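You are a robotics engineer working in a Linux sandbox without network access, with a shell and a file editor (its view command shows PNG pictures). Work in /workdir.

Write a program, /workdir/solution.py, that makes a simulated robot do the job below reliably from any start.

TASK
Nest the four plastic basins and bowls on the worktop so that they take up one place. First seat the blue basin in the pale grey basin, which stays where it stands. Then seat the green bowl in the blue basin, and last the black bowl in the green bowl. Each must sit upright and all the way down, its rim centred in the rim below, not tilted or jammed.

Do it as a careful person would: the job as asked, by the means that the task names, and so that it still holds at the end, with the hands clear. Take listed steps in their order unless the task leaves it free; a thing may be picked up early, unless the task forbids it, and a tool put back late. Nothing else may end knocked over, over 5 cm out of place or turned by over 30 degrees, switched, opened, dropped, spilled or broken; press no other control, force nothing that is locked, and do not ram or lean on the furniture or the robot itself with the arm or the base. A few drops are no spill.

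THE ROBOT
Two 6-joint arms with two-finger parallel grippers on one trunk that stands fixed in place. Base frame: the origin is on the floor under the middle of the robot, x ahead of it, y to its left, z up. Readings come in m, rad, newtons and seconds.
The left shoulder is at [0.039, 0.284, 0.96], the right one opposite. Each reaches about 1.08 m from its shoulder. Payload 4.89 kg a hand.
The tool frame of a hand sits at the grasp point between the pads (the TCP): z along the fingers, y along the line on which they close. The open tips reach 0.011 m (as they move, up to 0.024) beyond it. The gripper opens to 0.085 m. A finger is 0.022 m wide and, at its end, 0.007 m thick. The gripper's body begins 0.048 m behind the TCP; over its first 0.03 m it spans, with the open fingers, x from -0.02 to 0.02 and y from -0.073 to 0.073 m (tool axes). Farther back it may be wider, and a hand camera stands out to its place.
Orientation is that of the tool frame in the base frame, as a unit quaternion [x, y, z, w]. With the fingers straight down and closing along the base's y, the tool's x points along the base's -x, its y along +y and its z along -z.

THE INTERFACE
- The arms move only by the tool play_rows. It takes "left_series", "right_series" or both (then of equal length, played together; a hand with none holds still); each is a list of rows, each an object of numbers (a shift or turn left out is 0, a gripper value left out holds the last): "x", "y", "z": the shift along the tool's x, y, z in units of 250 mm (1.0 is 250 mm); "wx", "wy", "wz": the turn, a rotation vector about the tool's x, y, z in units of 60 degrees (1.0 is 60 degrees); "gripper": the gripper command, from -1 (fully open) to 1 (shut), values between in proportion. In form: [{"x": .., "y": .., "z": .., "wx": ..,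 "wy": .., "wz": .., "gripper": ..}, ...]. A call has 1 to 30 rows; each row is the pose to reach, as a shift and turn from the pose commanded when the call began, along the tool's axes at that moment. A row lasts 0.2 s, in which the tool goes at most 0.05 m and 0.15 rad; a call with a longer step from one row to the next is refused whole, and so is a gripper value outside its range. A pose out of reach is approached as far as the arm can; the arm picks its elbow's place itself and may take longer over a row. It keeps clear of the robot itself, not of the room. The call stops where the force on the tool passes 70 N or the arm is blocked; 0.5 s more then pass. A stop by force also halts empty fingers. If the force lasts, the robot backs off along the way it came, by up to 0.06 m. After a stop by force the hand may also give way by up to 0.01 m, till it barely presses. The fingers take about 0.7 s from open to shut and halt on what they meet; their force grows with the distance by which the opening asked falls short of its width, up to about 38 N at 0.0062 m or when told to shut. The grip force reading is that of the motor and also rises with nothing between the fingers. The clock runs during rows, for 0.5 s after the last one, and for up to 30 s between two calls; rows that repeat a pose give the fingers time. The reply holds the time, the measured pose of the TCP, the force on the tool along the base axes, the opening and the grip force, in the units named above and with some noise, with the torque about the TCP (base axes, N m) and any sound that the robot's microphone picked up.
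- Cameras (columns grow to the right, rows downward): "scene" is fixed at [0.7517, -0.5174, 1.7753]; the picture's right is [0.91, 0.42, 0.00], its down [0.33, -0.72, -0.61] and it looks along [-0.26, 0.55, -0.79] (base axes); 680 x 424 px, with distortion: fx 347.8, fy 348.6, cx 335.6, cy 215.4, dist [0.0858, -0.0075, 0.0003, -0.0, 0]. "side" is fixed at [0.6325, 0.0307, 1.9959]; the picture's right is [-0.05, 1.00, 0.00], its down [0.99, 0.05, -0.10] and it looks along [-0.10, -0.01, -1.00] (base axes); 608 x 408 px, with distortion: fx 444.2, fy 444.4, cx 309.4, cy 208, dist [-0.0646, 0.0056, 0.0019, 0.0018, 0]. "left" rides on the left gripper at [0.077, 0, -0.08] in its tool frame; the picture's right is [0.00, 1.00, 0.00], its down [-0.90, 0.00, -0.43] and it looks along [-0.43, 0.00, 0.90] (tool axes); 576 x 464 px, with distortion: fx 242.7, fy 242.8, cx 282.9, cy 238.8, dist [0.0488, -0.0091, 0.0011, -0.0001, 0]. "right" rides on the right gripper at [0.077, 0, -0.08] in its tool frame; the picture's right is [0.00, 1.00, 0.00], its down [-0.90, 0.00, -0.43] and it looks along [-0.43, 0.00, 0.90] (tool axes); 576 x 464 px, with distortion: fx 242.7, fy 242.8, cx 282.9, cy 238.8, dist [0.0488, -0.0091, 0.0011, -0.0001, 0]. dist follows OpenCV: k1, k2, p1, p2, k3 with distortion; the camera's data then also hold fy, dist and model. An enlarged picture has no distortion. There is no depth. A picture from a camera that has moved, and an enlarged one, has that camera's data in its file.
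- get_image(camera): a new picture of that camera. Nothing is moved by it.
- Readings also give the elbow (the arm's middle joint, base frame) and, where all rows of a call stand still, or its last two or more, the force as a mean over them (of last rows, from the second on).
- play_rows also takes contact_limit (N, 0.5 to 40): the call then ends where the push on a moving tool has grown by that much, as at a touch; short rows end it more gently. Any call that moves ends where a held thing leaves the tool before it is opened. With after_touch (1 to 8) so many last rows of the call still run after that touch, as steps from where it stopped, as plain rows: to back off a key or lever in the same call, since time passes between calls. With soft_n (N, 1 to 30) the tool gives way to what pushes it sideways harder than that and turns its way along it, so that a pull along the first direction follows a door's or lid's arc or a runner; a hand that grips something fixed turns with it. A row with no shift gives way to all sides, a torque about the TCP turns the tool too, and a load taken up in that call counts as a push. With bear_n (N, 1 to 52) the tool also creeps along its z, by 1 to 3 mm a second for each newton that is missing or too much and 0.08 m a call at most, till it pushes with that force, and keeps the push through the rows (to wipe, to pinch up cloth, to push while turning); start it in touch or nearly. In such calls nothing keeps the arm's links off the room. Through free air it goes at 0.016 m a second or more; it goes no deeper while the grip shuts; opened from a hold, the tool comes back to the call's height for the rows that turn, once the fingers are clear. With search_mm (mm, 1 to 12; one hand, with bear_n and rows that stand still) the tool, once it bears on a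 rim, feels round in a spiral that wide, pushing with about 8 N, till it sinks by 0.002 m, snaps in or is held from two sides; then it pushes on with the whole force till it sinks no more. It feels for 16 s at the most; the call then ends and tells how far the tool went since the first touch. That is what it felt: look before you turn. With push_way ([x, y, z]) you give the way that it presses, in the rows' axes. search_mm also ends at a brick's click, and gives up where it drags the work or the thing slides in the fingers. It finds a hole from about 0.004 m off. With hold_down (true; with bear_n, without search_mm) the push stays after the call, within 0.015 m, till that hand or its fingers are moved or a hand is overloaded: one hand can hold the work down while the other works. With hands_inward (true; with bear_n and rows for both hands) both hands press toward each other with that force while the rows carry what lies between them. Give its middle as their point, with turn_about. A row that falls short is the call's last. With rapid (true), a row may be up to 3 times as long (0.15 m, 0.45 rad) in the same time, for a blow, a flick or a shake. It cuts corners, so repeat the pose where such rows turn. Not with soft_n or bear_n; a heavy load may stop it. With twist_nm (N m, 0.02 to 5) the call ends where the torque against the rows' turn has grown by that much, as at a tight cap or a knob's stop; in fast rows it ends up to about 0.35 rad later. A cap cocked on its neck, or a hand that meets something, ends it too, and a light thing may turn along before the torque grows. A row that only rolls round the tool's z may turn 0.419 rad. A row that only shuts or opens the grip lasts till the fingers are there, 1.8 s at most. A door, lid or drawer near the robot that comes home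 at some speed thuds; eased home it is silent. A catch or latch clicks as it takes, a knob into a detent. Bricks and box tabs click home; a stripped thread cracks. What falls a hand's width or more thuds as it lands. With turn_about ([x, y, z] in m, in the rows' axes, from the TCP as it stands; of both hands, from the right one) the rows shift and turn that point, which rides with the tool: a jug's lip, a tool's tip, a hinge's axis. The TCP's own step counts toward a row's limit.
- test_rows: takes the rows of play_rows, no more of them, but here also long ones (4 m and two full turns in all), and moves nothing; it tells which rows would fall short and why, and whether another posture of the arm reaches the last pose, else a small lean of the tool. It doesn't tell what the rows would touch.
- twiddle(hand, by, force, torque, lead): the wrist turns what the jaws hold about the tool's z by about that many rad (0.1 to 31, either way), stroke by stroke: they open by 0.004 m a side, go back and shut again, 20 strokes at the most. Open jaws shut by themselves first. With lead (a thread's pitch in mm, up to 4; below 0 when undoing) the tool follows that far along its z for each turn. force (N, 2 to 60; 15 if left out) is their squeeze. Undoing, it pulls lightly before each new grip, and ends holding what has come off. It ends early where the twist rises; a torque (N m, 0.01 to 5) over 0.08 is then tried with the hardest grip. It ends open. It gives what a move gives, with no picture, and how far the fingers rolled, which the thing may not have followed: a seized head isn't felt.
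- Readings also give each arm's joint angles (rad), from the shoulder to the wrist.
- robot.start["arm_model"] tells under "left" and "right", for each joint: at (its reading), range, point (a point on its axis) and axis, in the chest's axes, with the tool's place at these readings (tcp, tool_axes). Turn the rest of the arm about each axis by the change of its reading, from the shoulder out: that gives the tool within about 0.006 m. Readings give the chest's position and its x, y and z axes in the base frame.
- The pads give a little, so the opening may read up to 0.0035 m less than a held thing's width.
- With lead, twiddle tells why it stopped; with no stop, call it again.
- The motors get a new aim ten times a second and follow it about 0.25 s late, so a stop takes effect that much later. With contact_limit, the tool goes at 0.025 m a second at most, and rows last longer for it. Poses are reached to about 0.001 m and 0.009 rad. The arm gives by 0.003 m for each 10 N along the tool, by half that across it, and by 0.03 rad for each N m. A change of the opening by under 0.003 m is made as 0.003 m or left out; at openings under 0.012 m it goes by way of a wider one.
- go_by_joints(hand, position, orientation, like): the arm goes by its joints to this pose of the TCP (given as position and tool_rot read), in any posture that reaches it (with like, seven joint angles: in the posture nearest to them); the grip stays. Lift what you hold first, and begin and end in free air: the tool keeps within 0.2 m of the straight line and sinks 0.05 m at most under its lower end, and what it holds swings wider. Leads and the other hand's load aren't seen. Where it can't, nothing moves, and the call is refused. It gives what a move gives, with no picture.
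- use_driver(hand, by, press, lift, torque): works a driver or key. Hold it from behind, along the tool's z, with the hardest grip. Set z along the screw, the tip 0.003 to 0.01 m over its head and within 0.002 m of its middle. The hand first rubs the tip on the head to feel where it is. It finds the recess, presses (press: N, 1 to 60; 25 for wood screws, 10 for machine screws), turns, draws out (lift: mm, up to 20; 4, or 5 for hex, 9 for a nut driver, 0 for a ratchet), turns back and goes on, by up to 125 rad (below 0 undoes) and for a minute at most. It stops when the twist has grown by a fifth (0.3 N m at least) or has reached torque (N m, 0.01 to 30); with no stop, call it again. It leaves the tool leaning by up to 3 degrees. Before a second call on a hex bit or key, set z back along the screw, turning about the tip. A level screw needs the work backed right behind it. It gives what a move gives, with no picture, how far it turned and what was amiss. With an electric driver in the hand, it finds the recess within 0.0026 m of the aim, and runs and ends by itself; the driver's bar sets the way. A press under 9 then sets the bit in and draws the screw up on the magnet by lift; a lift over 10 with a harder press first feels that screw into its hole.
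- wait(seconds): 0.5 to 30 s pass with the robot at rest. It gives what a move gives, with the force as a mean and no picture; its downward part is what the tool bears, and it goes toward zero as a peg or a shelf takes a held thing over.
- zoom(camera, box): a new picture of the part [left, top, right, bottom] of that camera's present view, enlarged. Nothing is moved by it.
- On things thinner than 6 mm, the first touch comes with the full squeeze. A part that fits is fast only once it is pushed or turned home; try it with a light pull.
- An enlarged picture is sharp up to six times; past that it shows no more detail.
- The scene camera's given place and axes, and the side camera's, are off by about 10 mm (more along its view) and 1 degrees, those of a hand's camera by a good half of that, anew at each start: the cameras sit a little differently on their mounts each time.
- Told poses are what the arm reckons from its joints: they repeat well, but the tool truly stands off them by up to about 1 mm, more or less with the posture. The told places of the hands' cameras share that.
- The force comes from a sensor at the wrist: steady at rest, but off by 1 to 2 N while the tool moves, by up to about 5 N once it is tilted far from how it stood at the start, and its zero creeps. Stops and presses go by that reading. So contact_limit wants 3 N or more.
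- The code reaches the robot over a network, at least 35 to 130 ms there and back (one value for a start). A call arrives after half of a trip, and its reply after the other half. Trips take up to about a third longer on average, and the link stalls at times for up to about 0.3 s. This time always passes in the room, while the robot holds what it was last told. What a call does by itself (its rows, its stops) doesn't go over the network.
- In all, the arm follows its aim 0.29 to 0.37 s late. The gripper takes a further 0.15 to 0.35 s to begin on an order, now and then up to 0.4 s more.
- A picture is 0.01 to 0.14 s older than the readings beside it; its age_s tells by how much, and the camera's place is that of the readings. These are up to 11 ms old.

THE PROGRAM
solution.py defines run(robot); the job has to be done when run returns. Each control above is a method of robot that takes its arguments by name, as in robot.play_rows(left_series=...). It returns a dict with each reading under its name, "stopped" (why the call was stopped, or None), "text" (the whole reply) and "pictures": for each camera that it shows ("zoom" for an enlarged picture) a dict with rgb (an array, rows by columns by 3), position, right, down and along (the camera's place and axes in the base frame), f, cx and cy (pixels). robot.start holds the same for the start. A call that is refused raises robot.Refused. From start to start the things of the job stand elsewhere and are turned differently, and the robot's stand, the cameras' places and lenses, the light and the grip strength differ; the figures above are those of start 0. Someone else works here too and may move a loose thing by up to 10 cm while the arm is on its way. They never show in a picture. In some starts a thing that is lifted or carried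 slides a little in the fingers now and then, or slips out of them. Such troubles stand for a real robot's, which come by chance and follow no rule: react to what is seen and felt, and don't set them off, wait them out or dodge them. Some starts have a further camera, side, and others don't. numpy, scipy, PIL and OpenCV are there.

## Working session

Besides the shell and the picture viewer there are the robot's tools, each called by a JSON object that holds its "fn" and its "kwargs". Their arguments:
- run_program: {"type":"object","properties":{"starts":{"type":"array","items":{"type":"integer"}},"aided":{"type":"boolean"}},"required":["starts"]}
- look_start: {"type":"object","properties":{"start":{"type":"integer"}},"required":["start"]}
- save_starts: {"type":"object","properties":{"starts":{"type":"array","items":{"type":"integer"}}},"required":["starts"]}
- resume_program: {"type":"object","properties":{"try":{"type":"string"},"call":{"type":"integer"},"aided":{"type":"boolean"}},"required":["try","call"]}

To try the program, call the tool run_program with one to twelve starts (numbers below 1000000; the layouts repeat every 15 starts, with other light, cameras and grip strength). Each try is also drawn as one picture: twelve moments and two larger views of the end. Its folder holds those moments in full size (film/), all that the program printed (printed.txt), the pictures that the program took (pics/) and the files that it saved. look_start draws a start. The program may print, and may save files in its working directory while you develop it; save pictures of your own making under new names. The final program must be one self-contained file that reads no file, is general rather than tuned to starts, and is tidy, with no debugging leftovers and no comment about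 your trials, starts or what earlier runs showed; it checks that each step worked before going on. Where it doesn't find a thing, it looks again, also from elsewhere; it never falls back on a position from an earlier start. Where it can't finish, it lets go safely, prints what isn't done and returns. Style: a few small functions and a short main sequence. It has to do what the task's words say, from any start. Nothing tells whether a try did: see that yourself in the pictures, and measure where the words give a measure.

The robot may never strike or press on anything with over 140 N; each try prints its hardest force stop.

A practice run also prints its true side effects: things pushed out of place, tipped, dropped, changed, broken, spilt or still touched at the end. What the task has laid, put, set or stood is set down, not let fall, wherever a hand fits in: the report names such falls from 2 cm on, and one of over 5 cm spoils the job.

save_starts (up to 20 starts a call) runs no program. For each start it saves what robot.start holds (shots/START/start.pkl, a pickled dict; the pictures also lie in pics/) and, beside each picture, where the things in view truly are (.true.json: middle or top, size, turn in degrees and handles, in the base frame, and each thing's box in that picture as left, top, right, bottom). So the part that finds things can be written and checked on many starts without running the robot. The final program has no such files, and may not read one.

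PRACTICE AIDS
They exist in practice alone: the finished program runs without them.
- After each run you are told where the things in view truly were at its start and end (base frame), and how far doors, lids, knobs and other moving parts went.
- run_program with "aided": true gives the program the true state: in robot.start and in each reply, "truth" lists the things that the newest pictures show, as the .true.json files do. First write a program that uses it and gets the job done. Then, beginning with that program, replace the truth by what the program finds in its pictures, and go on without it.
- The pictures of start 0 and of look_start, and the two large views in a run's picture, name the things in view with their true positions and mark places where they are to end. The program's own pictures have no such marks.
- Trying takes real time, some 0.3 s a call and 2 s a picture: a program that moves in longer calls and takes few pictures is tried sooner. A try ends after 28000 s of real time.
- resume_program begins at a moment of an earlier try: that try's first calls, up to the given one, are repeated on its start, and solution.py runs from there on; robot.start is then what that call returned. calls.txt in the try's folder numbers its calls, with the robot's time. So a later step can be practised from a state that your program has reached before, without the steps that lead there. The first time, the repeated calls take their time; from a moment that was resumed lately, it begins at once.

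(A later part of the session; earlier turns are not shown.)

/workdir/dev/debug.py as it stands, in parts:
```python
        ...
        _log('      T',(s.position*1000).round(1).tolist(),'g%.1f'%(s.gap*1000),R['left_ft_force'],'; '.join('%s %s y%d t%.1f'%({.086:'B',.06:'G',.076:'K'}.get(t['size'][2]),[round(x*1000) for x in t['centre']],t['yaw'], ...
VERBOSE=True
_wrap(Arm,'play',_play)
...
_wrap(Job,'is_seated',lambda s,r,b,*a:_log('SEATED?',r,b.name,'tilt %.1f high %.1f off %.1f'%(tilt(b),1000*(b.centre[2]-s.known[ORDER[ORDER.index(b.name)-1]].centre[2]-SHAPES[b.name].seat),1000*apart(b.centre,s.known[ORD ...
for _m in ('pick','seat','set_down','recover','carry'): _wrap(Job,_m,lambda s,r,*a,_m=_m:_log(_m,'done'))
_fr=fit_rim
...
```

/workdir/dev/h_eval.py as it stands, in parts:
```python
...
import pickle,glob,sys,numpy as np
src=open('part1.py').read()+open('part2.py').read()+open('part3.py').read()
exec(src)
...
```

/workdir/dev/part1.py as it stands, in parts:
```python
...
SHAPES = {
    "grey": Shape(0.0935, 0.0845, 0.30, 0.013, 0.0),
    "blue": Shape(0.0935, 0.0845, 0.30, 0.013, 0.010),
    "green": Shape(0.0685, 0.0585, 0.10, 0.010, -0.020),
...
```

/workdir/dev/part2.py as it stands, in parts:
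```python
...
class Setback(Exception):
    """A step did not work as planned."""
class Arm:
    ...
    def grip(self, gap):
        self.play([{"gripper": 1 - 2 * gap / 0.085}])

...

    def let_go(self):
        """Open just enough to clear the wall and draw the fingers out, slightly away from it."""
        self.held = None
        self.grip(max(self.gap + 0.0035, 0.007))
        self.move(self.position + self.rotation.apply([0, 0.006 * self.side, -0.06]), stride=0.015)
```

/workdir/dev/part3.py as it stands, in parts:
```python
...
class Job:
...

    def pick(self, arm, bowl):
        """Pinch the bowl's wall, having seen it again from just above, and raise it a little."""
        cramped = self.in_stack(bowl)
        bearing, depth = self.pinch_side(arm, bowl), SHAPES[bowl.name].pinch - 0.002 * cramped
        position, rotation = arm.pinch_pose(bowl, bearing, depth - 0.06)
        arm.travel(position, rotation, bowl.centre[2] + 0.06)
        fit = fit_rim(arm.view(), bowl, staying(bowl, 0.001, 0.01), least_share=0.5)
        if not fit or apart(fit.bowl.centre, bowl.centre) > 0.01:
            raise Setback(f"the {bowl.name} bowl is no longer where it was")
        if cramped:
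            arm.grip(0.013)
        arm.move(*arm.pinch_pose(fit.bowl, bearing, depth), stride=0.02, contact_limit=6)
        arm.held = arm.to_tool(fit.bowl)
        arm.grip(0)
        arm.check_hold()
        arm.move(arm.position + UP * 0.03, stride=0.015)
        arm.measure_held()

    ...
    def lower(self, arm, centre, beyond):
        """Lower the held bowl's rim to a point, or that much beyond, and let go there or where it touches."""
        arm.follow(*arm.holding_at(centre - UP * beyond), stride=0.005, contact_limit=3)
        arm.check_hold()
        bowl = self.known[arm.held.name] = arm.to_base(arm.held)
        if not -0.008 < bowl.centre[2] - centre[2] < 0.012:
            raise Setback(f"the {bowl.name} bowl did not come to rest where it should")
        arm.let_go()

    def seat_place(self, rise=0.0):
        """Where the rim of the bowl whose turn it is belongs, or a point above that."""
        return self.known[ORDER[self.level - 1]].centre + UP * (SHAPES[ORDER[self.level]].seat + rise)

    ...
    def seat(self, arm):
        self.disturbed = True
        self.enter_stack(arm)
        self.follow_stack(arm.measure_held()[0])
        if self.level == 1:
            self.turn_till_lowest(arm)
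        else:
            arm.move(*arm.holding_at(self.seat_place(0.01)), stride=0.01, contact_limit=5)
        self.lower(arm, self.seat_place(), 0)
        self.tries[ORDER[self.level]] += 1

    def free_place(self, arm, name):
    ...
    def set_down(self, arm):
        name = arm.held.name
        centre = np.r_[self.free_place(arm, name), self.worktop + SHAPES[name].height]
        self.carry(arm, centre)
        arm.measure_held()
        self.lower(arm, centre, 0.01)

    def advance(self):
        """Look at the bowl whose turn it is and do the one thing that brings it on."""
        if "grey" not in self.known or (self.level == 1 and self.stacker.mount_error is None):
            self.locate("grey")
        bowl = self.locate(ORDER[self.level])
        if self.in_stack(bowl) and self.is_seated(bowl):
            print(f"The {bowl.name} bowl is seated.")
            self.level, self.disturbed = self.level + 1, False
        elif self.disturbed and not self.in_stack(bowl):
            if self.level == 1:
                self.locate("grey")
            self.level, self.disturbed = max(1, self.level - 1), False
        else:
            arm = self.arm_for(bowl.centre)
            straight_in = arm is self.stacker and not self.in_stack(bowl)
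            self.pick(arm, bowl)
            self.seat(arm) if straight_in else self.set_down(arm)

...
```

```bash
cd /workdir/dev; awk '$1>=74 && $1<=82' ../runs/011_start38/log.txt | cut -c1-200; awk '$1>=279 && $1<=330' ../runs/011_start38/log.txt | grep "  T " | cut -c1-160 | head -8;  awk '$1>=380' ../runs/011_start38/log.txt | grep -v "  T \|done$\|!!" | sed 's/| outer [^|]*//' | cut -c1-190; for s in 17 34 35 36 41 49 51; do grep -A3 "probe" ../runs/011_start$s/log.txt | grep "  T " | cut -c1-150; done
```

```text
  75.2    play left 6 [578.4, 337.7, 1008.7] gap 0.0032 F [0.3, 0.7, 1.2] stopped in row 6 (left hand): the force on the tool changed by as much as was asked; the commanded pose now li []
  76.7    play left 1 [578.3, 337.6, 1008.5] gap 0.0076 F [0.0, 0.7, 0.0]  []
  76.7       T [578.3, 337.6, 1008.5] g7.6 [0.0, 0.7, 0.0] B [669, 304, 953] y-175 t-0.0; B [669, 304, 943] y-175 t-0.0
  79.0       T [554.4, 345.9, 1063.0] g8.4 [0.6, -0.6, -0.2] B [640, 315, 993] y-174 t10.3; B [618, 321, 960] y-172 t29.9
  79.0 seat done
  81.9    play left 1 [588.5, 319.2, 1120.9] gap 0.0304 F [0.6, 0.2, 0.3]  []
 309.0       T [625.5, 350.2, 1008.0] g5.7 [0.4, 0.0, 0.2] B [691, 340, 953] y155 t0.3; G [693, 340, 964] y20 t1.6; B [691, 340, 943] y155 t-0.0
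 310.6       T [624.6, 349.5, 998.8] g5.7 [0.3, -0.4, 0.1] B [691, 340, 953] y155 t0.3; G [692, 340, 954] y20 t0.8; B [691, 340, 943] y155 t-0.0
 312.4       T [625.3, 350.0, 991.4] g5.7 [0.2, -0.4, 1.3] B [692, 340, 953] y155 t-0.0; G [693, 340, 946] y20 t0.4; B [692, 340, 943] y155 t-0.0
 314.0       T [625.3, 349.9, 991.8] g10.1 [0.1, -0.6, 2.3] B [690, 343, 953] y157 t-0.0; G [691, 343, 947] y22 t0.4; B [690, 343, 943] y157 t-0.0
 316.4       T [613.4, 352.1, 1050.3] g10.1 [0.5, 0.0, 0.4] B [690, 343, 953] y157 t-0.0; G [689, 343, 946] y22 t2.9; B [690, 343, 943] y157 t-0.0
 380.9    play right 1 [625.7, -78.1, 1023.5] gap 0.008 F [0.2, 0.0, 0.5]  []
 406.7    play right 1 [656.9, -99.7, 1093.4] gap 0.03 F [0.1, 0.0, 0.1]  []
 406.7 located black [736.6, -114.0, 977.0] tilt 0.8 | basin [690, 343, 953] t0; green [689, 343, 946] t2; black [736, -114, 938] t0
 414.3    play right 1 [675.3, -141.3, 988.4] gap 0.0057 F [0.3, 0.4, 0.6]  []
 415.9  held True black [734.7, -113.9, 1008.0] tilt 0.2 mid [734.6, -113.9, 971.5] depth 14.0 y -1.8  | black [736, -114, 968] t0
 419.0  held True black [666.6, 52.8, 1015.4] tilt 17.4 mid [662.0, 42.9, 980.5] depth 6.4 y -1.1  | black [663, 44, 977] t18
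 423.6    play right 23 [602.2, 17.3, 992.0] gap 0.0053 F [-0.1, 0.7, 0.1] stopped in row 18 (right hand): the force on the tool changed by as much as was asked; the commanded pose now  []
 425.0    play right 1 [602.8, 17.8, 992.3] gap 0.008 F [0.1, 0.4, 0.3]  []
 437.7 located black [668.4, 54.6, 973.9] tilt 0.5 | basin [690, 343, 953] t0; green [689, 343, 946] t2; black [666, 56, 938] t0; basin [690, 343, 943] t0
 444.2    play left 1 [610.6, 88.1, 986.8] gap 0.0057 F [0.1, -0.1, 0.1]  []
 445.9  held True black [667.9, 55.5, 1006.7] tilt 2.2 mid [666.6, 54.7, 970.2] depth 15.4 y 1.2  | black [667, 56, 967] t2
 450.4  held True black [691.6, 342.2, 1095.6] tilt 0.9 mid [691.3, 341.7, 1059.1] depth 14.8 y 1.2  | black [692, 343, 1057] t1
 450.4  stack True blue [691.5, 341.9, 995.5] tilt 0.6  | basin [690, 343, 953] t0; basin [690, 343, 943] t0
 456.1  held True black [689.6, 340.9, 1017.1] tilt 0.2 mid [689.5, 340.9, 980.5] depth 15.9 y 1.1  | black [690, 342, 978] t1
 456.1  stack True blue [692.0, 341.6, 995.5] tilt 0.6  | basin [690, 343, 953] t0; basin [690, 343, 943] t0
 460.1    play left 5 [626.0, 346.6, 1005.2] gap 0.0048 F [0.8, 0.1, -0.5] stopped in row 5 (left hand): the force on the tool changed by as much as was asked; the commanded pose now li []
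 461.7    play left 1 [626.1, 346.6, 1005.3] gap 0.008 F [0.2, -0.4, 0.0]  []
 467.0    play left 1 [612.4, 350.8, 1117.5] gap 0.03 F [0.3, -0.6, 0.5]  []
 467.0  stack True blue [691.7, 341.9, 995.5] tilt 0.6  | basin [690, 343, 953] t0; basin [690, 343, 943] t0
 467.0 located black [695.0, 341.4, 994.7] tilt 1.0 | basin [690, 343, 953] t0; green [690, 343, 946] t1; black [693, 342, 958] t1; basin [690, 343, 943] t0
 467.0 SEATED? True black tilt 1.0 high -1.6 off 4.5
 467.0 >> The black bowl is seated.
 472.0 end cpu 10.8
  80.1       T [543.6, 428.0, 1008.0] g6.5 [0.1, 0.4, -0.2] B [640, 435, 953] y132 t-0.0; B [640, 435, 943] y72 t-0.0
  82.0       T [614.6, 390.9, 1008.6] g8.1 [0.6, -0.3, 1.0] B [712, 381, 953] y-159 t-0.0; B [712, 381, 943] y51 t-0.0
  79.5       T [664.7, 376.0, 1008.9] g6.4 [-1.1, -0.3, -1.4] B [751, 334, 953] y113 t-0.0; B [751, 334, 943] y23 t-0.0
  82.5       T [653.6, 401.9, 1008.7] g6.4 [0.2, 1.1, 0.2] B [748, 386, 953] y121 t-0.0; B [748, 386, 943] y-59 t-0.0
  82.3       T [553.6, 403.3, 1009.0] g6.0 [0.2, 1.1, 0.2] B [649, 416, 953] y179 t-0.0; B [649, 416, 943] y179 t-0.0
  79.1       T [614.1, 389.1, 1007.4] g9.9 [-0.4, 0.3, 2.2] B [711, 381, 954] y-158 t2.7; B [711, 381, 945] y52 t3.0
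  81.6       T [652.0, 401.5, 1008.1] g5.9 [0.3, 0.6, 2.8] B [747, 387, 953] y121 t-0.0; B [747, 387, 943] y-59 t-0.0
```

View /workdir/runs/011_start38/film.png

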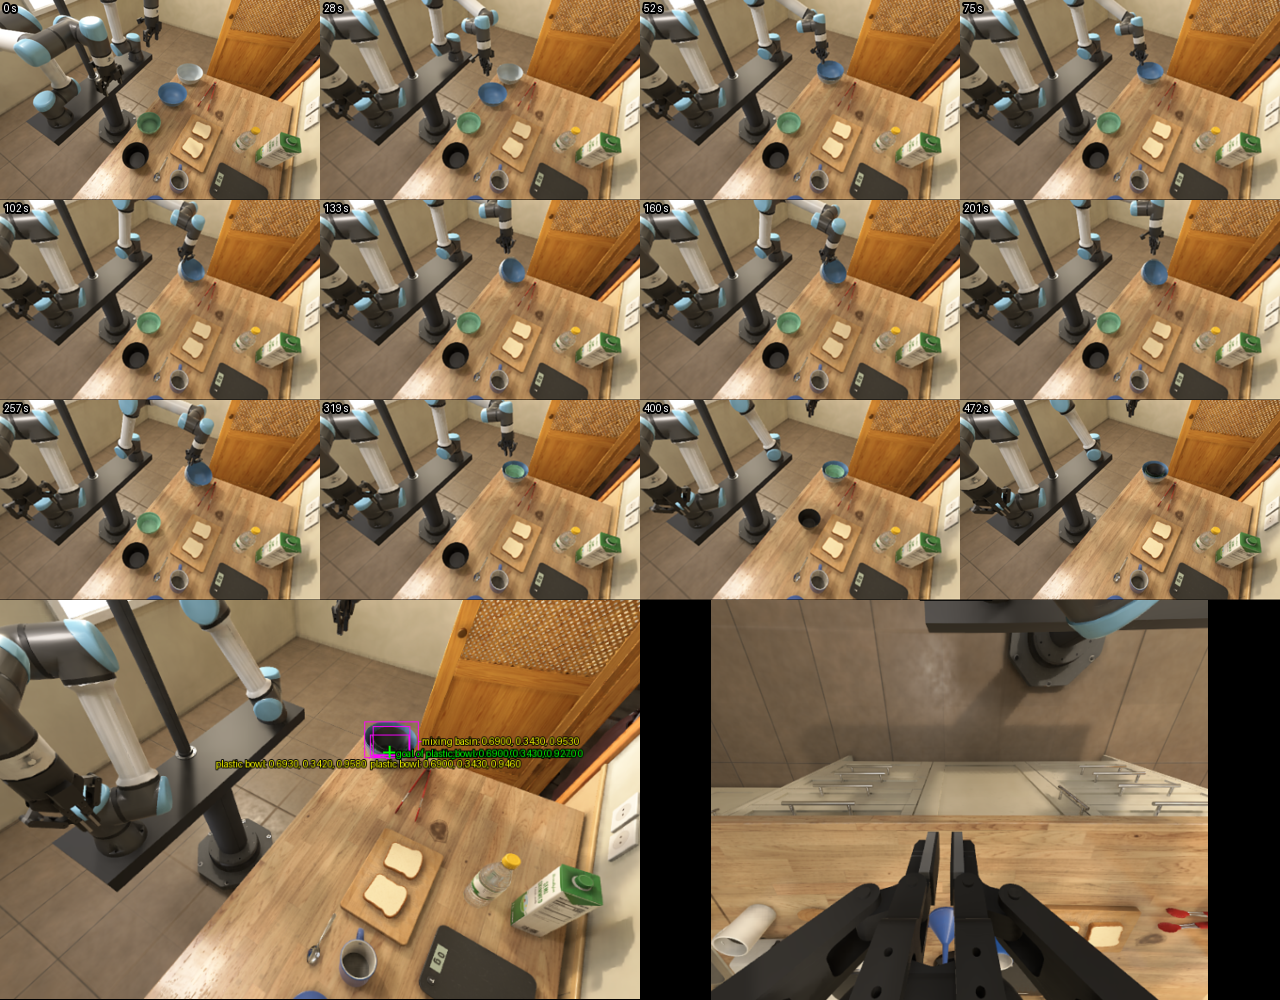

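```bash
cd /workdir/dev; awk '$1>=322 && $1<=382' ../runs/011_start38/log.txt | grep -v "  T \|done$\|!!" | sed 's/| outer [^|]*//; s/basin[^;]*;//g' | cut -c1-230; ls ../start0/pics; python3 - <<'E'
import cv2
a=cv2.imread('/workdir/start0/pics/000_side.png'); b=cv2.imread('/workdir/runs/011_start36/film.png')[600:,:640]
cv2.imwrite('/workdir/dev/m.png',cv2.resize(cv2.hconcat([cv2.resize(a,(596,400)),b]),None,fx=1.4,fy=1.4,interpolation=cv2.INTER_CUBIC))
E
```

```text
 329.9    play right 1 [612.1, -402.1, 1094.4] gap 0.03 F [0.2, 0.1, 0.0]  []
 341.3 calibrated right [-6.8, -0.2, 10.3, -11.0, -2.5, -4.5] black [703.2, -391.8, 976.4] tilt 0.0 top 0.9019
 345.9 located black [703.4, -391.7, 977.0] tilt 0.9 |  green [689, 343, 946] t2; black [703, -391, 938] t0
 353.5    play right 1 [636.7, -395.3, 988.8] gap 0.0027 F [-0.1, 0.3, 0.6]  []
 355.2  held True black [702.2, -393.2, 1007.6] tilt 0.8 mid [702.2, -392.7, 971.1] depth 13.3 y -2.2  | black [703, -392, 968] t1
 357.9    play right 24 [626.1, -231.7, 1022.0] gap 0.0 F [0.2, 0.2, 0.5] stopped in row 10 (right hand): the held thing left the tool; the commanded pose is now the measured one []
 357.9 >> Trying again: the right arm did not arrive: stopped in row 10 (right hand): the held thing left the tool; the commanded pose is now the measured one
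 359.2    play right 1 [626.0, -231.7, 1022.1] gap 0.008 F [0.2, 0.0, 0.3]  []
 364.2    play right 1 [613.2, -238.5, 1131.4] gap 0.03 F [0.1, 0.4, -0.2]  []
 367.4 located black [727.8, -287.0, 977.0] tilt 0.7 |  green [689, 343, 946] t2; black [728, -287, 938] t0
 375.0    play right 1 [661.6, -300.3, 988.8] gap 0.0057 F [0.7, 0.4, 0.6]  []
 376.6  held True black [726.8, -287.2, 1007.7] tilt 0.3 mid [726.7, -287.1, 971.1] depth 13.3 y -1.6  | black [728, -287, 968] t0
 379.6    play right 19 [625.6, -78.1, 1023.7] gap 0.0 F [0.1, -0.1, 0.2] stopped in row 12 (right hand): the held thing left the tool; the commanded pose is now the measured one []
 379.6 >> Trying again: the right arm did not arrive: stopped in row 12 (right hand): the held thing left the tool; the commanded pose is now the measured one
 380.9    play right 1 [625.7, -78.1, 1023.5] gap 0.008 F [0.2, 0.0, 0.5]  []
000_left.json
000_left.png
000_right.json
000_right.png
000_scene.json
000_scene.png
000_side.json
000_side.png
```

View /workdir/dev/m.png

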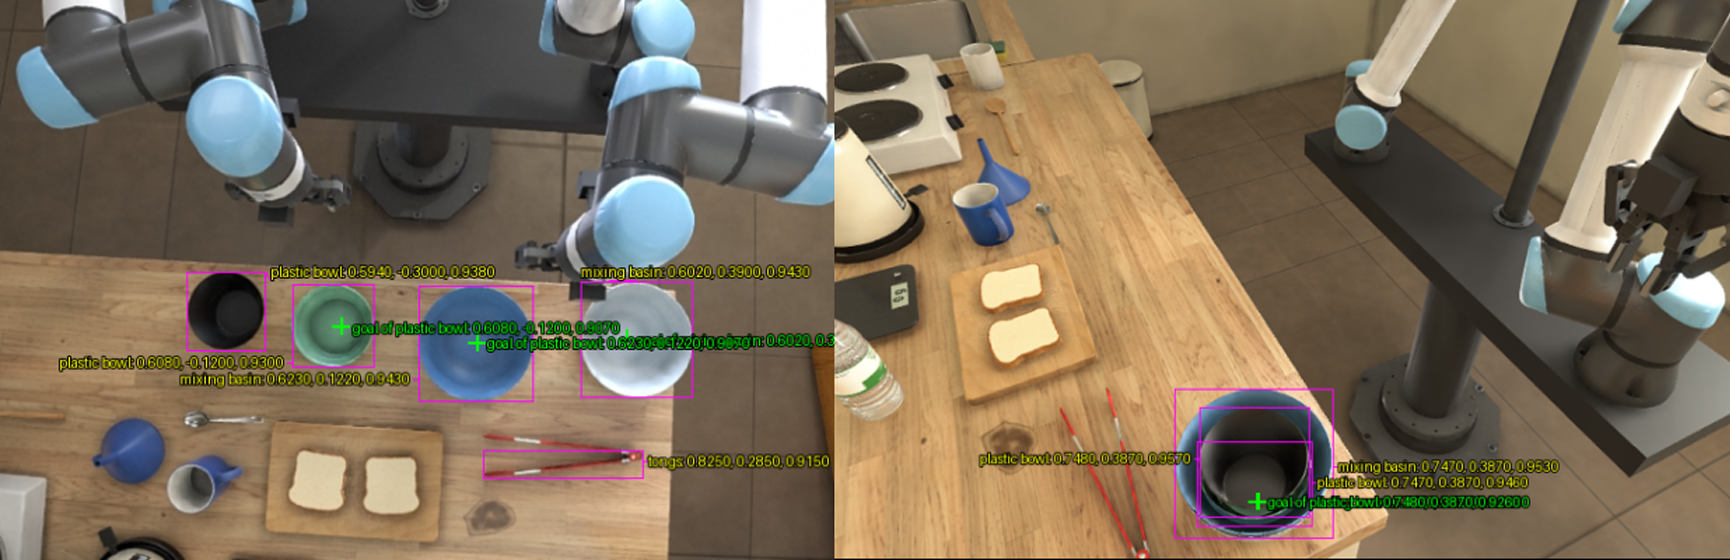

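```bash
cd /workdir/dev; python3 - <<'E'
s=open('part1.py').read()
s=s.replace("0.30, 0.013, 0.0)","0.30, 0.0125, 0.0)").replace("0.30, 0.013, 0.010)","0.30, 0.0125, 0.010)")
open('part1.py','w').write(s)
s=open('part2.py').read()
s=s.replace('''    def let_go(self):
        """Open just enough to clear the wall and draw the fingers out, slightly away from it."""
        self.held = None
        self.grip(max(self.gap + 0.0035, 0.007))''','''    def let_go(self, widen=0.02):
        """Open the fingers and draw them out along the wall, slightly away from it."""
        self.held = None
        self.grip(min(self.gap + widen, 0.085))''')
open('part2.py','w').write(s)
s=open('part3.py').read()
s=s.replace('''        """Lower the held bowl's rim to a point, or that much beyond, and let go there or where it touches."""''','''        """Lower the held bowl till it touches, or till its rim is that much beyond its place."""''')
s=s.replace('''            raise Setback(f"the {bowl.name} bowl did not come to rest where it should")
        arm.let_go()
''','''            raise Setback(f"the {bowl.name} bowl did not come to rest where it should")
''')
s=s.replace('''        self.lower(arm, self.seat_place(), 0)
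''','''        self.lower(arm, self.seat_place(), 0)
        arm.let_go(0.02 if self.level == 1 else 0.004)      # inside the basin there is little room to open
''').replace('''        self.lower(arm, centre, 0.01)
''','''        self.lower(arm, centre, 0.01)
        arm.let_go()
''')
s=s.replace('''    def pick(self, arm, bowl):''','''    def pick(self, arm, bowl, deeper):''').replace("SHAPES[bowl.name].pinch - 0.002 * cramped","SHAPES[bowl.name].pinch + (-0.002 if cramped else deeper)")
s=s.replace("            self.pick(arm, bowl)\n","            self.pick(arm, bowl, deeper=0 if straight_in else 0.006)\n")
open('part3.py','w').write(s)
s=open('debug.py').read()
s=s.replace("VERBOSE=True","VERBOSE=False").replace("lambda s,r,*a,_m=_m:","lambda s,r,*a,_m=_m,**k:")
open('debug.py','w').write(s)
E
cat part1.py part2.py part3.py debug.py > ../solution.py; python3 -c "import ast;ast.parse(open('../solution.py').read())"
```

```text
(no output)
```

{"fn": "run_program", "kwargs": {"starts": [38,52,100,102,104,105,108,109,112,114]}}

```text
start 38: the program ran to its end; ended at 237 s after 137 calls; force stops 0; side effects: none; picture: runs/012_start38/film.png
truly, at the start (base frame, m): mixing basin middle [0.659, 0.061, 0.943], turned 174.0 degrees; mixing basin top [0.666, 0.306, 0.904], turned -177.0 degrees; plastic bowl middle [0.646, -0.194, 0.93], turned -18.0 degrees; mixing basin top [0.659, 0.061, 0.904], turned 174.0 degrees; plastic bowl middle [0.703, -0.391, 0.938], turned -161.0 degrees; mint bowl top [0.646, -0.194, 0.904], turned -18.0 degrees; mixing basin middle [0.666, 0.306, 0.943], turned -177.0 degrees
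truly, at the end (base frame, m): mixing basin middle [0.666, 0.305, 0.953], turned -179.0 degrees; mixing basin top [0.666, 0.305, 0.904], turned -179.0 degrees; plastic bowl middle [0.666, 0.305, 0.946], turned 4.0 degrees; mixing basin top [0.666, 0.305, 0.914], turned -179.0 degrees; plastic bowl middle [0.667, 0.305, 0.957], turned -109.0 degrees; mint bowl top [0.667, 0.305, 0.919], turned 4.0 degrees
truly, parts that move: top left kitchen bench drawer slides from 0 (shut) to 635 (open) mm: 0 at the start, 0 to 0 on the way, 0 at the end; kettle switch turns from 0 (shut) to 14 (open) degrees: 0 at the start, 0 to 0 on the way, 0 at the end
The blue bowl is seated.
Trying again: the left arm did not arrive: stopped in row 11 (left hand): the held thing left the tool; the co
The blue bowl is seated.
The green bowl is seated.
The black bowl is seated.

start 52: the program ran to its end; ended at 247 s after 134 calls; force stops 0; side effects: none; picture: runs/012_start52/film.png
truly, at the start (base frame, m): mixing basin middle [0.604, 0.044, 0.943], turned -167.0 degrees; mixing basin top [0.635, 0.309, 0.904], turned 178.0 degrees; plastic bowl middle [0.62, -0.308, 0.93], turned 161.0 degrees; mixing basin top [0.604, 0.044, 0.904], turned -167.0 degrees; plastic bowl middle [0.571, -0.523, 0.938], turned 101.0 degrees; mint bowl top [0.62, -0.308, 0.904], turned 161.0 degrees; teaspoon middle [0.785, -0.36, 0.907], turned -88.0 degrees
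truly, at the end (base frame, m): mixing basin middle [0.637, 0.308, 0.953], turned -152.0 degrees; mixing basin top [0.637, 0.308, 0.904], turned 178.0 degrees; plastic bowl middle [0.637, 0.309, 0.946], turned -146.0 degrees; mixing basin top [0.637, 0.308, 0.914], turned -152.0 degrees; plastic bowl middle [0.638, 0.309, 0.958], turned 177.0 degrees; mint bowl top [0.637, 0.309, 0.92], turned -146.0 degrees; mixing basin middle [0.637, 0.308, 0.943], turned 178.0 degrees
truly, parts that move: top left kitchen bench drawer slides from 0 (shut) to 635 (open) mm: 0 at the start, 0 to 0 on the way, 0 at the end; kettle switch turns from 0 (shut) to 14 (open) degrees: 0 at the start, 0 to 0 on the way, 0 at the end
The blue bowl is seated.
The green bowl is seated.
The black bowl is seated.

start 100: the program ran to its end; ended at 212 s after 118 calls; force stops 0; side effects: none; picture: runs/012_start100/film.png
truly, at the start (base frame, m): mixing basin middle [0.7, 0.05, 0.943], turned -90.0 degrees; mixing basin top [0.652, 0.276, 0.904], turned -7.0 degrees; plastic bowl middle [0.62, -0.152, 0.93], turned -110.0 degrees; mixing basin top [0.7, 0.05, 0.904], turned -90.0 degrees; plastic bowl middle [0.649, -0.465, 0.938], turned 74.0 degrees; mint bowl top [0.62, -0.152, 0.904], turned -110.0 degrees
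truly, at the end (base frame, m): mixing basin middle [0.65, 0.275, 0.953], turned -68.0 degrees; mixing basin top [0.65, 0.275, 0.904], turned -8.0 degrees; plastic bowl middle [0.65, 0.275, 0.946], turned -82.0 degrees; mixing basin top [0.65, 0.275, 0.914], turned -68.0 degrees; plastic bowl middle [0.651, 0.275, 0.958], turned 121.0 degrees; mint bowl top [0.65, 0.276, 0.92], turned -82.0 degrees
truly, parts that move: top left kitchen bench drawer slides from 0 (shut) to 635 (open) mm: 0 at the start, 0 to 0 on the way, 0 at the end; kettle switch turns from 0 (shut) to 14 (open) degrees: 0 at the start, 0 to 0 on the way, 0 at the end; second left kitchen bench drawer slides from 0 (shut) to 635 (open) mm: 0 at the start, 0 to 0 on the way, 0 at the end
The blue bowl is seated.
The green bowl is seated.
The black bowl is seated.

start 102: the program ran to its end; ended at 231 s after 133 calls; force stops 0; side effects: none; picture: runs/012_start102/film.png
truly, at the start (base frame, m): mixing basin middle [0.65, 0.1, 0.943], turned -90.0 degrees; mixing basin top [0.623, 0.315, 0.904], turned -177.0 degrees; plastic bowl middle [0.615, -0.108, 0.93], turned 25.0 degrees; mixing basin top [0.65, 0.1, 0.904], turned -90.0 degrees; plastic bowl middle [0.644, -0.576, 0.938], turned -83.0 degrees; mint bowl top [0.615, -0.108, 0.904], turned 25.0 degrees
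truly, at the end (base frame, m): mixing basin middle [0.623, 0.315, 0.953], turned -87.0 degrees; mixing basin top [0.623, 0.315, 0.904], turned -177.0 degrees; plastic bowl middle [0.623, 0.315, 0.946], turned 65.0 degrees; mixing basin top [0.623, 0.315, 0.914], turned -87.0 degrees; plastic bowl middle [0.62, 0.315, 0.957], turned -26.0 degrees; mint bowl top [0.623, 0.315, 0.92], turned 65.0 degrees; mixing basin middle [0.623, 0.315, 0.943], turned -177.0 degrees
truly, parts that move: top left kitchen bench drawer slides from 0 (shut) to 635 (open) mm: 0 at the start, 0 to 0 on the way, 0 at the end; left hot plate heat dial turns from 210 (shut) to 0 (open) degrees: 210 at the start, 210 to 210 on the way, 210 at the end; kettle switch turns from 0 (shut) to 14 (open) degrees: 0 at the start, 0 to 0 on the way, 0 at the end
The blue bowl is seated.
The green bowl is seated.
Trying again: the right arm did not arrive: stopped in row 12 (right hand): the held thing left the tool; the 
The black bowl is seated.

start 104: the program ran to its end; ended at 272 s after 144 calls; force stops 0; side effects: none; picture: runs/012_start104/film.png
truly, at the start (base frame, m): mixing basin middle [0.723, 0.123, 0.943], turned -36.0 degrees; mixing basin top [0.729, 0.415, 0.904], turned -95.0 degrees; plastic bowl middle [0.748, -0.171, 0.93], turned 58.0 degrees; mixing basin top [0.723, 0.123, 0.904], turned -36.0 degrees; plastic bowl middle [0.683, -0.486, 0.938], turned 157.0 degrees; mint bowl top [0.748, -0.171, 0.904], turned 58.0 degrees
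truly, at the end (base frame, m): mixing basin middle [0.729, 0.416, 0.953], turned -3.0 degrees; mixing basin top [0.729, 0.416, 0.904], turned -93.0 degrees; plastic bowl middle [0.729, 0.416, 0.946], turned 103.0 degrees; mixing basin top [0.729, 0.416, 0.914], turned -3.0 degrees; plastic bowl middle [0.729, 0.416, 0.957], turned -135.0 degrees; mint bowl top [0.729, 0.416, 0.92], turned 103.0 degrees
truly, parts that move: top left kitchen bench drawer slides from 0 (shut) to 635 (open) mm: 0 at the start, 0 to 0 on the way, 0 at the end; kitchen scale tare button slides from 0 (shut) to 2 (open) mm: -0 at the start, -0 to -0 on the way, -0 at the end
The blue bowl is seated.
Trying again: the green bowl is no longer where it was
The green bowl is seated.
The black bowl is seated.

start 105: the program ran to its end; ended at 285 s after 159 calls; force stops 0; side effects: none; picture: runs/012_start105/film.png
truly, at the start (base frame, m): mixing basin middle [0.623, 0.122, 0.943], turned 104.0 degrees; mixing basin top [0.602, 0.39, 0.904], turned 145.0 degrees; plastic bowl middle [0.608, -0.12, 0.93], turned -77.0 degrees; mixing basin top [0.623, 0.122, 0.904], turned 104.0 degrees; plastic bowl middle [0.594, -0.3, 0.938], turned 88.0 degrees; mint bowl top [0.608, -0.12, 0.904], turned -77.0 degrees; teaspoon middle [0.785, -0.31, 0.907], turned -88.0 degrees
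truly, at the end (base frame, m): mixing basin middle [0.6, 0.391, 0.953], turned 117.0 degrees; mixing basin top [0.6, 0.391, 0.904], turned 147.0 degrees; plastic bowl middle [0.6, 0.392, 0.946], turned -38.0 degrees; mixing basin top [0.6, 0.391, 0.914], turned 117.0 degrees; plastic bowl middle [0.6, 0.391, 0.957], turned 161.0 degrees; mint bowl top [0.599, 0.392, 0.92], turned -38.0 degrees; mixing basin middle [0.6, 0.391, 0.943], turned 147.0 degrees
truly, parts that move: top left kitchen bench drawer slides from 0 (shut) to 635 (open) mm: 0 at the start, 0 to 0 on the way, 0 at the end; kettle switch turns from 0 (shut) to 14 (open) degrees: 0 at the start, 0 to 0 on the way, 0 at the end; kitchen scale tare button slides from 0 (shut) to 2 (open) mm: -0 at the start, -0 to -0 on the way, -0 at the end
The blue bowl is seated.
The green bowl is seated.
Trying again: the black bowl is no longer where it was
Trying again: the right arm did not arrive: stopped in row 7 (right hand): the held thing left the tool; the c
Trying again: the right arm did not arrive: stopped in row 8 (right hand): the held thing left the tool; the c
The black bowl is seated.

start 108: the program ran to its end; ended at 253 s after 141 calls; force stops 0; side effects: none; picture: runs/012_start108/film.png
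truly, at the start (base frame, m): mixing basin middle [0.706, 0.019, 0.943], turned 180.0 degrees; mixing basin top [0.692, 0.314, 0.904], turned 162.0 degrees; plastic bowl middle [0.679, -0.17, 0.93], turned -175.0 degrees; mixing basin top [0.706, 0.019, 0.904], turned 180.0 degrees; plastic bowl middle [0.677, -0.552, 0.938], turned 1.0 degrees; mint bowl top [0.679, -0.17, 0.904], turned -175.0 degrees; teaspoon middle [0.835, -0.36, 0.907], turned -88.0 degrees
truly, at the end (base frame, m): mixing basin middle [0.696, 0.314, 0.953], turned -139.0 degrees; mixing basin top [0.696, 0.314, 0.904], turned 161.0 degrees; plastic bowl middle [0.696, 0.314, 0.946], turned -145.0 degrees; mixing basin top [0.696, 0.314, 0.914], turned -139.0 degrees; plastic bowl middle [0.697, 0.314, 0.958], turned 74.0 degrees; mint bowl top [0.697, 0.314, 0.92], turned -145.0 degrees
truly, parts that move: top left kitchen bench drawer slides from 0 (shut) to 635 (open) mm: 0 at the start, 0 to 0 on the way, 0 at the end; left hot plate heat dial turns from 210 (shut) to 0 (open) degrees: 210 at the start, 210 to 210 on the way, 210 at the end; kettle switch turns from 0 (shut) to 14 (open) degrees: 0 at the start, 0 to 0 on the way, 0 at the end
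Trying again: the left arm did not arrive: stopped in row 5 (left hand): the held thing left the tool; the com
Trying again: the left arm did not arrive: stopped in row 5 (left hand): the held thing left the tool; the com
The blue bowl is seated.
The green bowl is seated.
Trying again: the right arm did not arrive: stopped in row 23 (right hand): the held thing left the tool; the 
The black bowl is seated.

start 109: the program ran to its end; ended at 224 s after 121 calls; force stops 0; side effects: none; picture: runs/012_start109/film.png
truly, at the start (base frame, m): mixing basin middle [0.743, 0.132, 0.943], turned -176.0 degrees; mixing basin top [0.709, 0.381, 0.904], turned 51.0 degrees; plastic bowl middle [0.718, -0.129, 0.93], turned -169.0 degrees; mixing basin top [0.743, 0.132, 0.904], turned -176.0 degrees; plastic bowl middle [0.737, -0.444, 0.938], turned 100.0 degrees; mint bowl top [0.718, -0.129, 0.904], turned -169.0 degrees
truly, at the end (base frame, m): mixing basin middle [0.71, 0.381, 0.953], turned -158.0 degrees; mixing basin top [0.71, 0.381, 0.904], turned 52.0 degrees; plastic bowl middle [0.71, 0.381, 0.946], turned -139.0 degrees; mixing basin top [0.71, 0.381, 0.914], turned -158.0 degrees; plastic bowl middle [0.71, 0.382, 0.957], turned 162.0 degrees; mint bowl top [0.71, 0.381, 0.919], turned -139.0 degrees
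truly, parts that move: top left kitchen bench drawer slides from 0 (shut) to 635 (open) mm: 0 at the start, 0 to 0 on the way, 0 at the end; kettle switch turns from 0 (shut) to 14 (open) degrees: 0 at the start, 0 to 0 on the way, 0 at the end; left hot plate heat dial turns from 210 (shut) to 0 (open) degrees: 210 at the start, 210 to 210 on the way, 210 at the end
The blue bowl is seated.
The green bowl is seated.
The black bowl is seated.

start 112: the program ran to its end; ended at 259 s after 146 calls; force stops 0; side effects: none; picture: runs/012_start112/film.png
truly, at the start (base frame, m): mixing basin middle [0.604, 0.044, 0.943], turned -167.0 degrees; mixing basin top [0.635, 0.309, 0.904], turned 178.0 degrees; plastic bowl middle [0.62, -0.308, 0.93], turned 161.0 degrees; mixing basin top [0.604, 0.044, 0.904], turned -167.0 degrees; plastic bowl middle [0.571, -0.523, 0.938], turned 102.0 degrees; mint bowl top [0.62, -0.308, 0.904], turned 161.0 degrees; teaspoon middle [0.785, -0.36, 0.907], turned -88.0 degrees
truly, at the end (base frame, m): mixing basin middle [0.636, 0.312, 0.953], turned -149.0 degrees; mixing basin top [0.636, 0.312, 0.904], turned -179.0 degrees; plastic bowl middle [0.636, 0.312, 0.946], turned -132.0 degrees; mixing basin top [0.636, 0.312, 0.914], turned -149.0 degrees; plastic bowl middle [0.638, 0.311, 0.958], turned 175.0 degrees; mint bowl top [0.637, 0.312, 0.92], turned -132.0 degrees; mixing basin middle [0.636, 0.312, 0.943], turned -179.0 degrees
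truly, parts that move: top left kitchen bench drawer slides from 0 (shut) to 635 (open) mm: 0 at the start, 0 to 0 on the way, 0 at the end; kettle switch turns from 0 (shut) to 14 (open) degrees: 0 at the start, 0 to 0 on the way, 0 at the end
The blue bowl is seated.
Trying again: the green bowl is not in the right hand
The green bowl is seated.
The black bowl is seated.

start 114: the program ran to its end; ended at 240 s after 134 calls; force stops 0; side effects: none; picture: runs/012_start114/film.png
truly, at the start (base frame, m): mixing basin middle [0.637, 0.068, 0.943], turned 91.0 degrees; mixing basin top [0.682, 0.372, 0.904], turned 154.0 degrees; plastic bowl middle [0.639, -0.236, 0.93], turned -120.0 degrees; mixing basin top [0.637, 0.068, 0.904], turned 91.0 degrees; plastic bowl middle [0.678, -0.472, 0.938], turned -27.0 degrees; mint bowl top [0.639, -0.236, 0.904], turned -120.0 degrees
truly, at the end (base frame, m): mixing basin middle [0.682, 0.374, 0.953], turned 125.0 degrees; mixing basin top [0.682, 0.374, 0.904], turned 155.0 degrees; plastic bowl middle [0.682, 0.374, 0.946], turned -68.0 degrees; mixing basin top [0.682, 0.374, 0.914], turned 125.0 degrees; plastic bowl middle [0.684, 0.372, 0.957], turned 42.0 degrees; mint bowl top [0.682, 0.374, 0.92], turned -68.0 degrees
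truly, parts that move: top left kitchen bench drawer slides from 0 (shut) to 635 (open) mm: 0 at the start, 0 to 0 on the way, 0 at the end; kettle switch turns from 0 (shut) to 14 (open) degrees: 0 at the start, 0 to 0 on the way, 0 at the end; left hot plate heat dial turns from 210 (shut) to 0 (open) degrees: 210 at the start, 210 to 210 on the way, 210 at the end
The blue bowl is seated.
The green bowl is seated.
The black bowl is seated.
```

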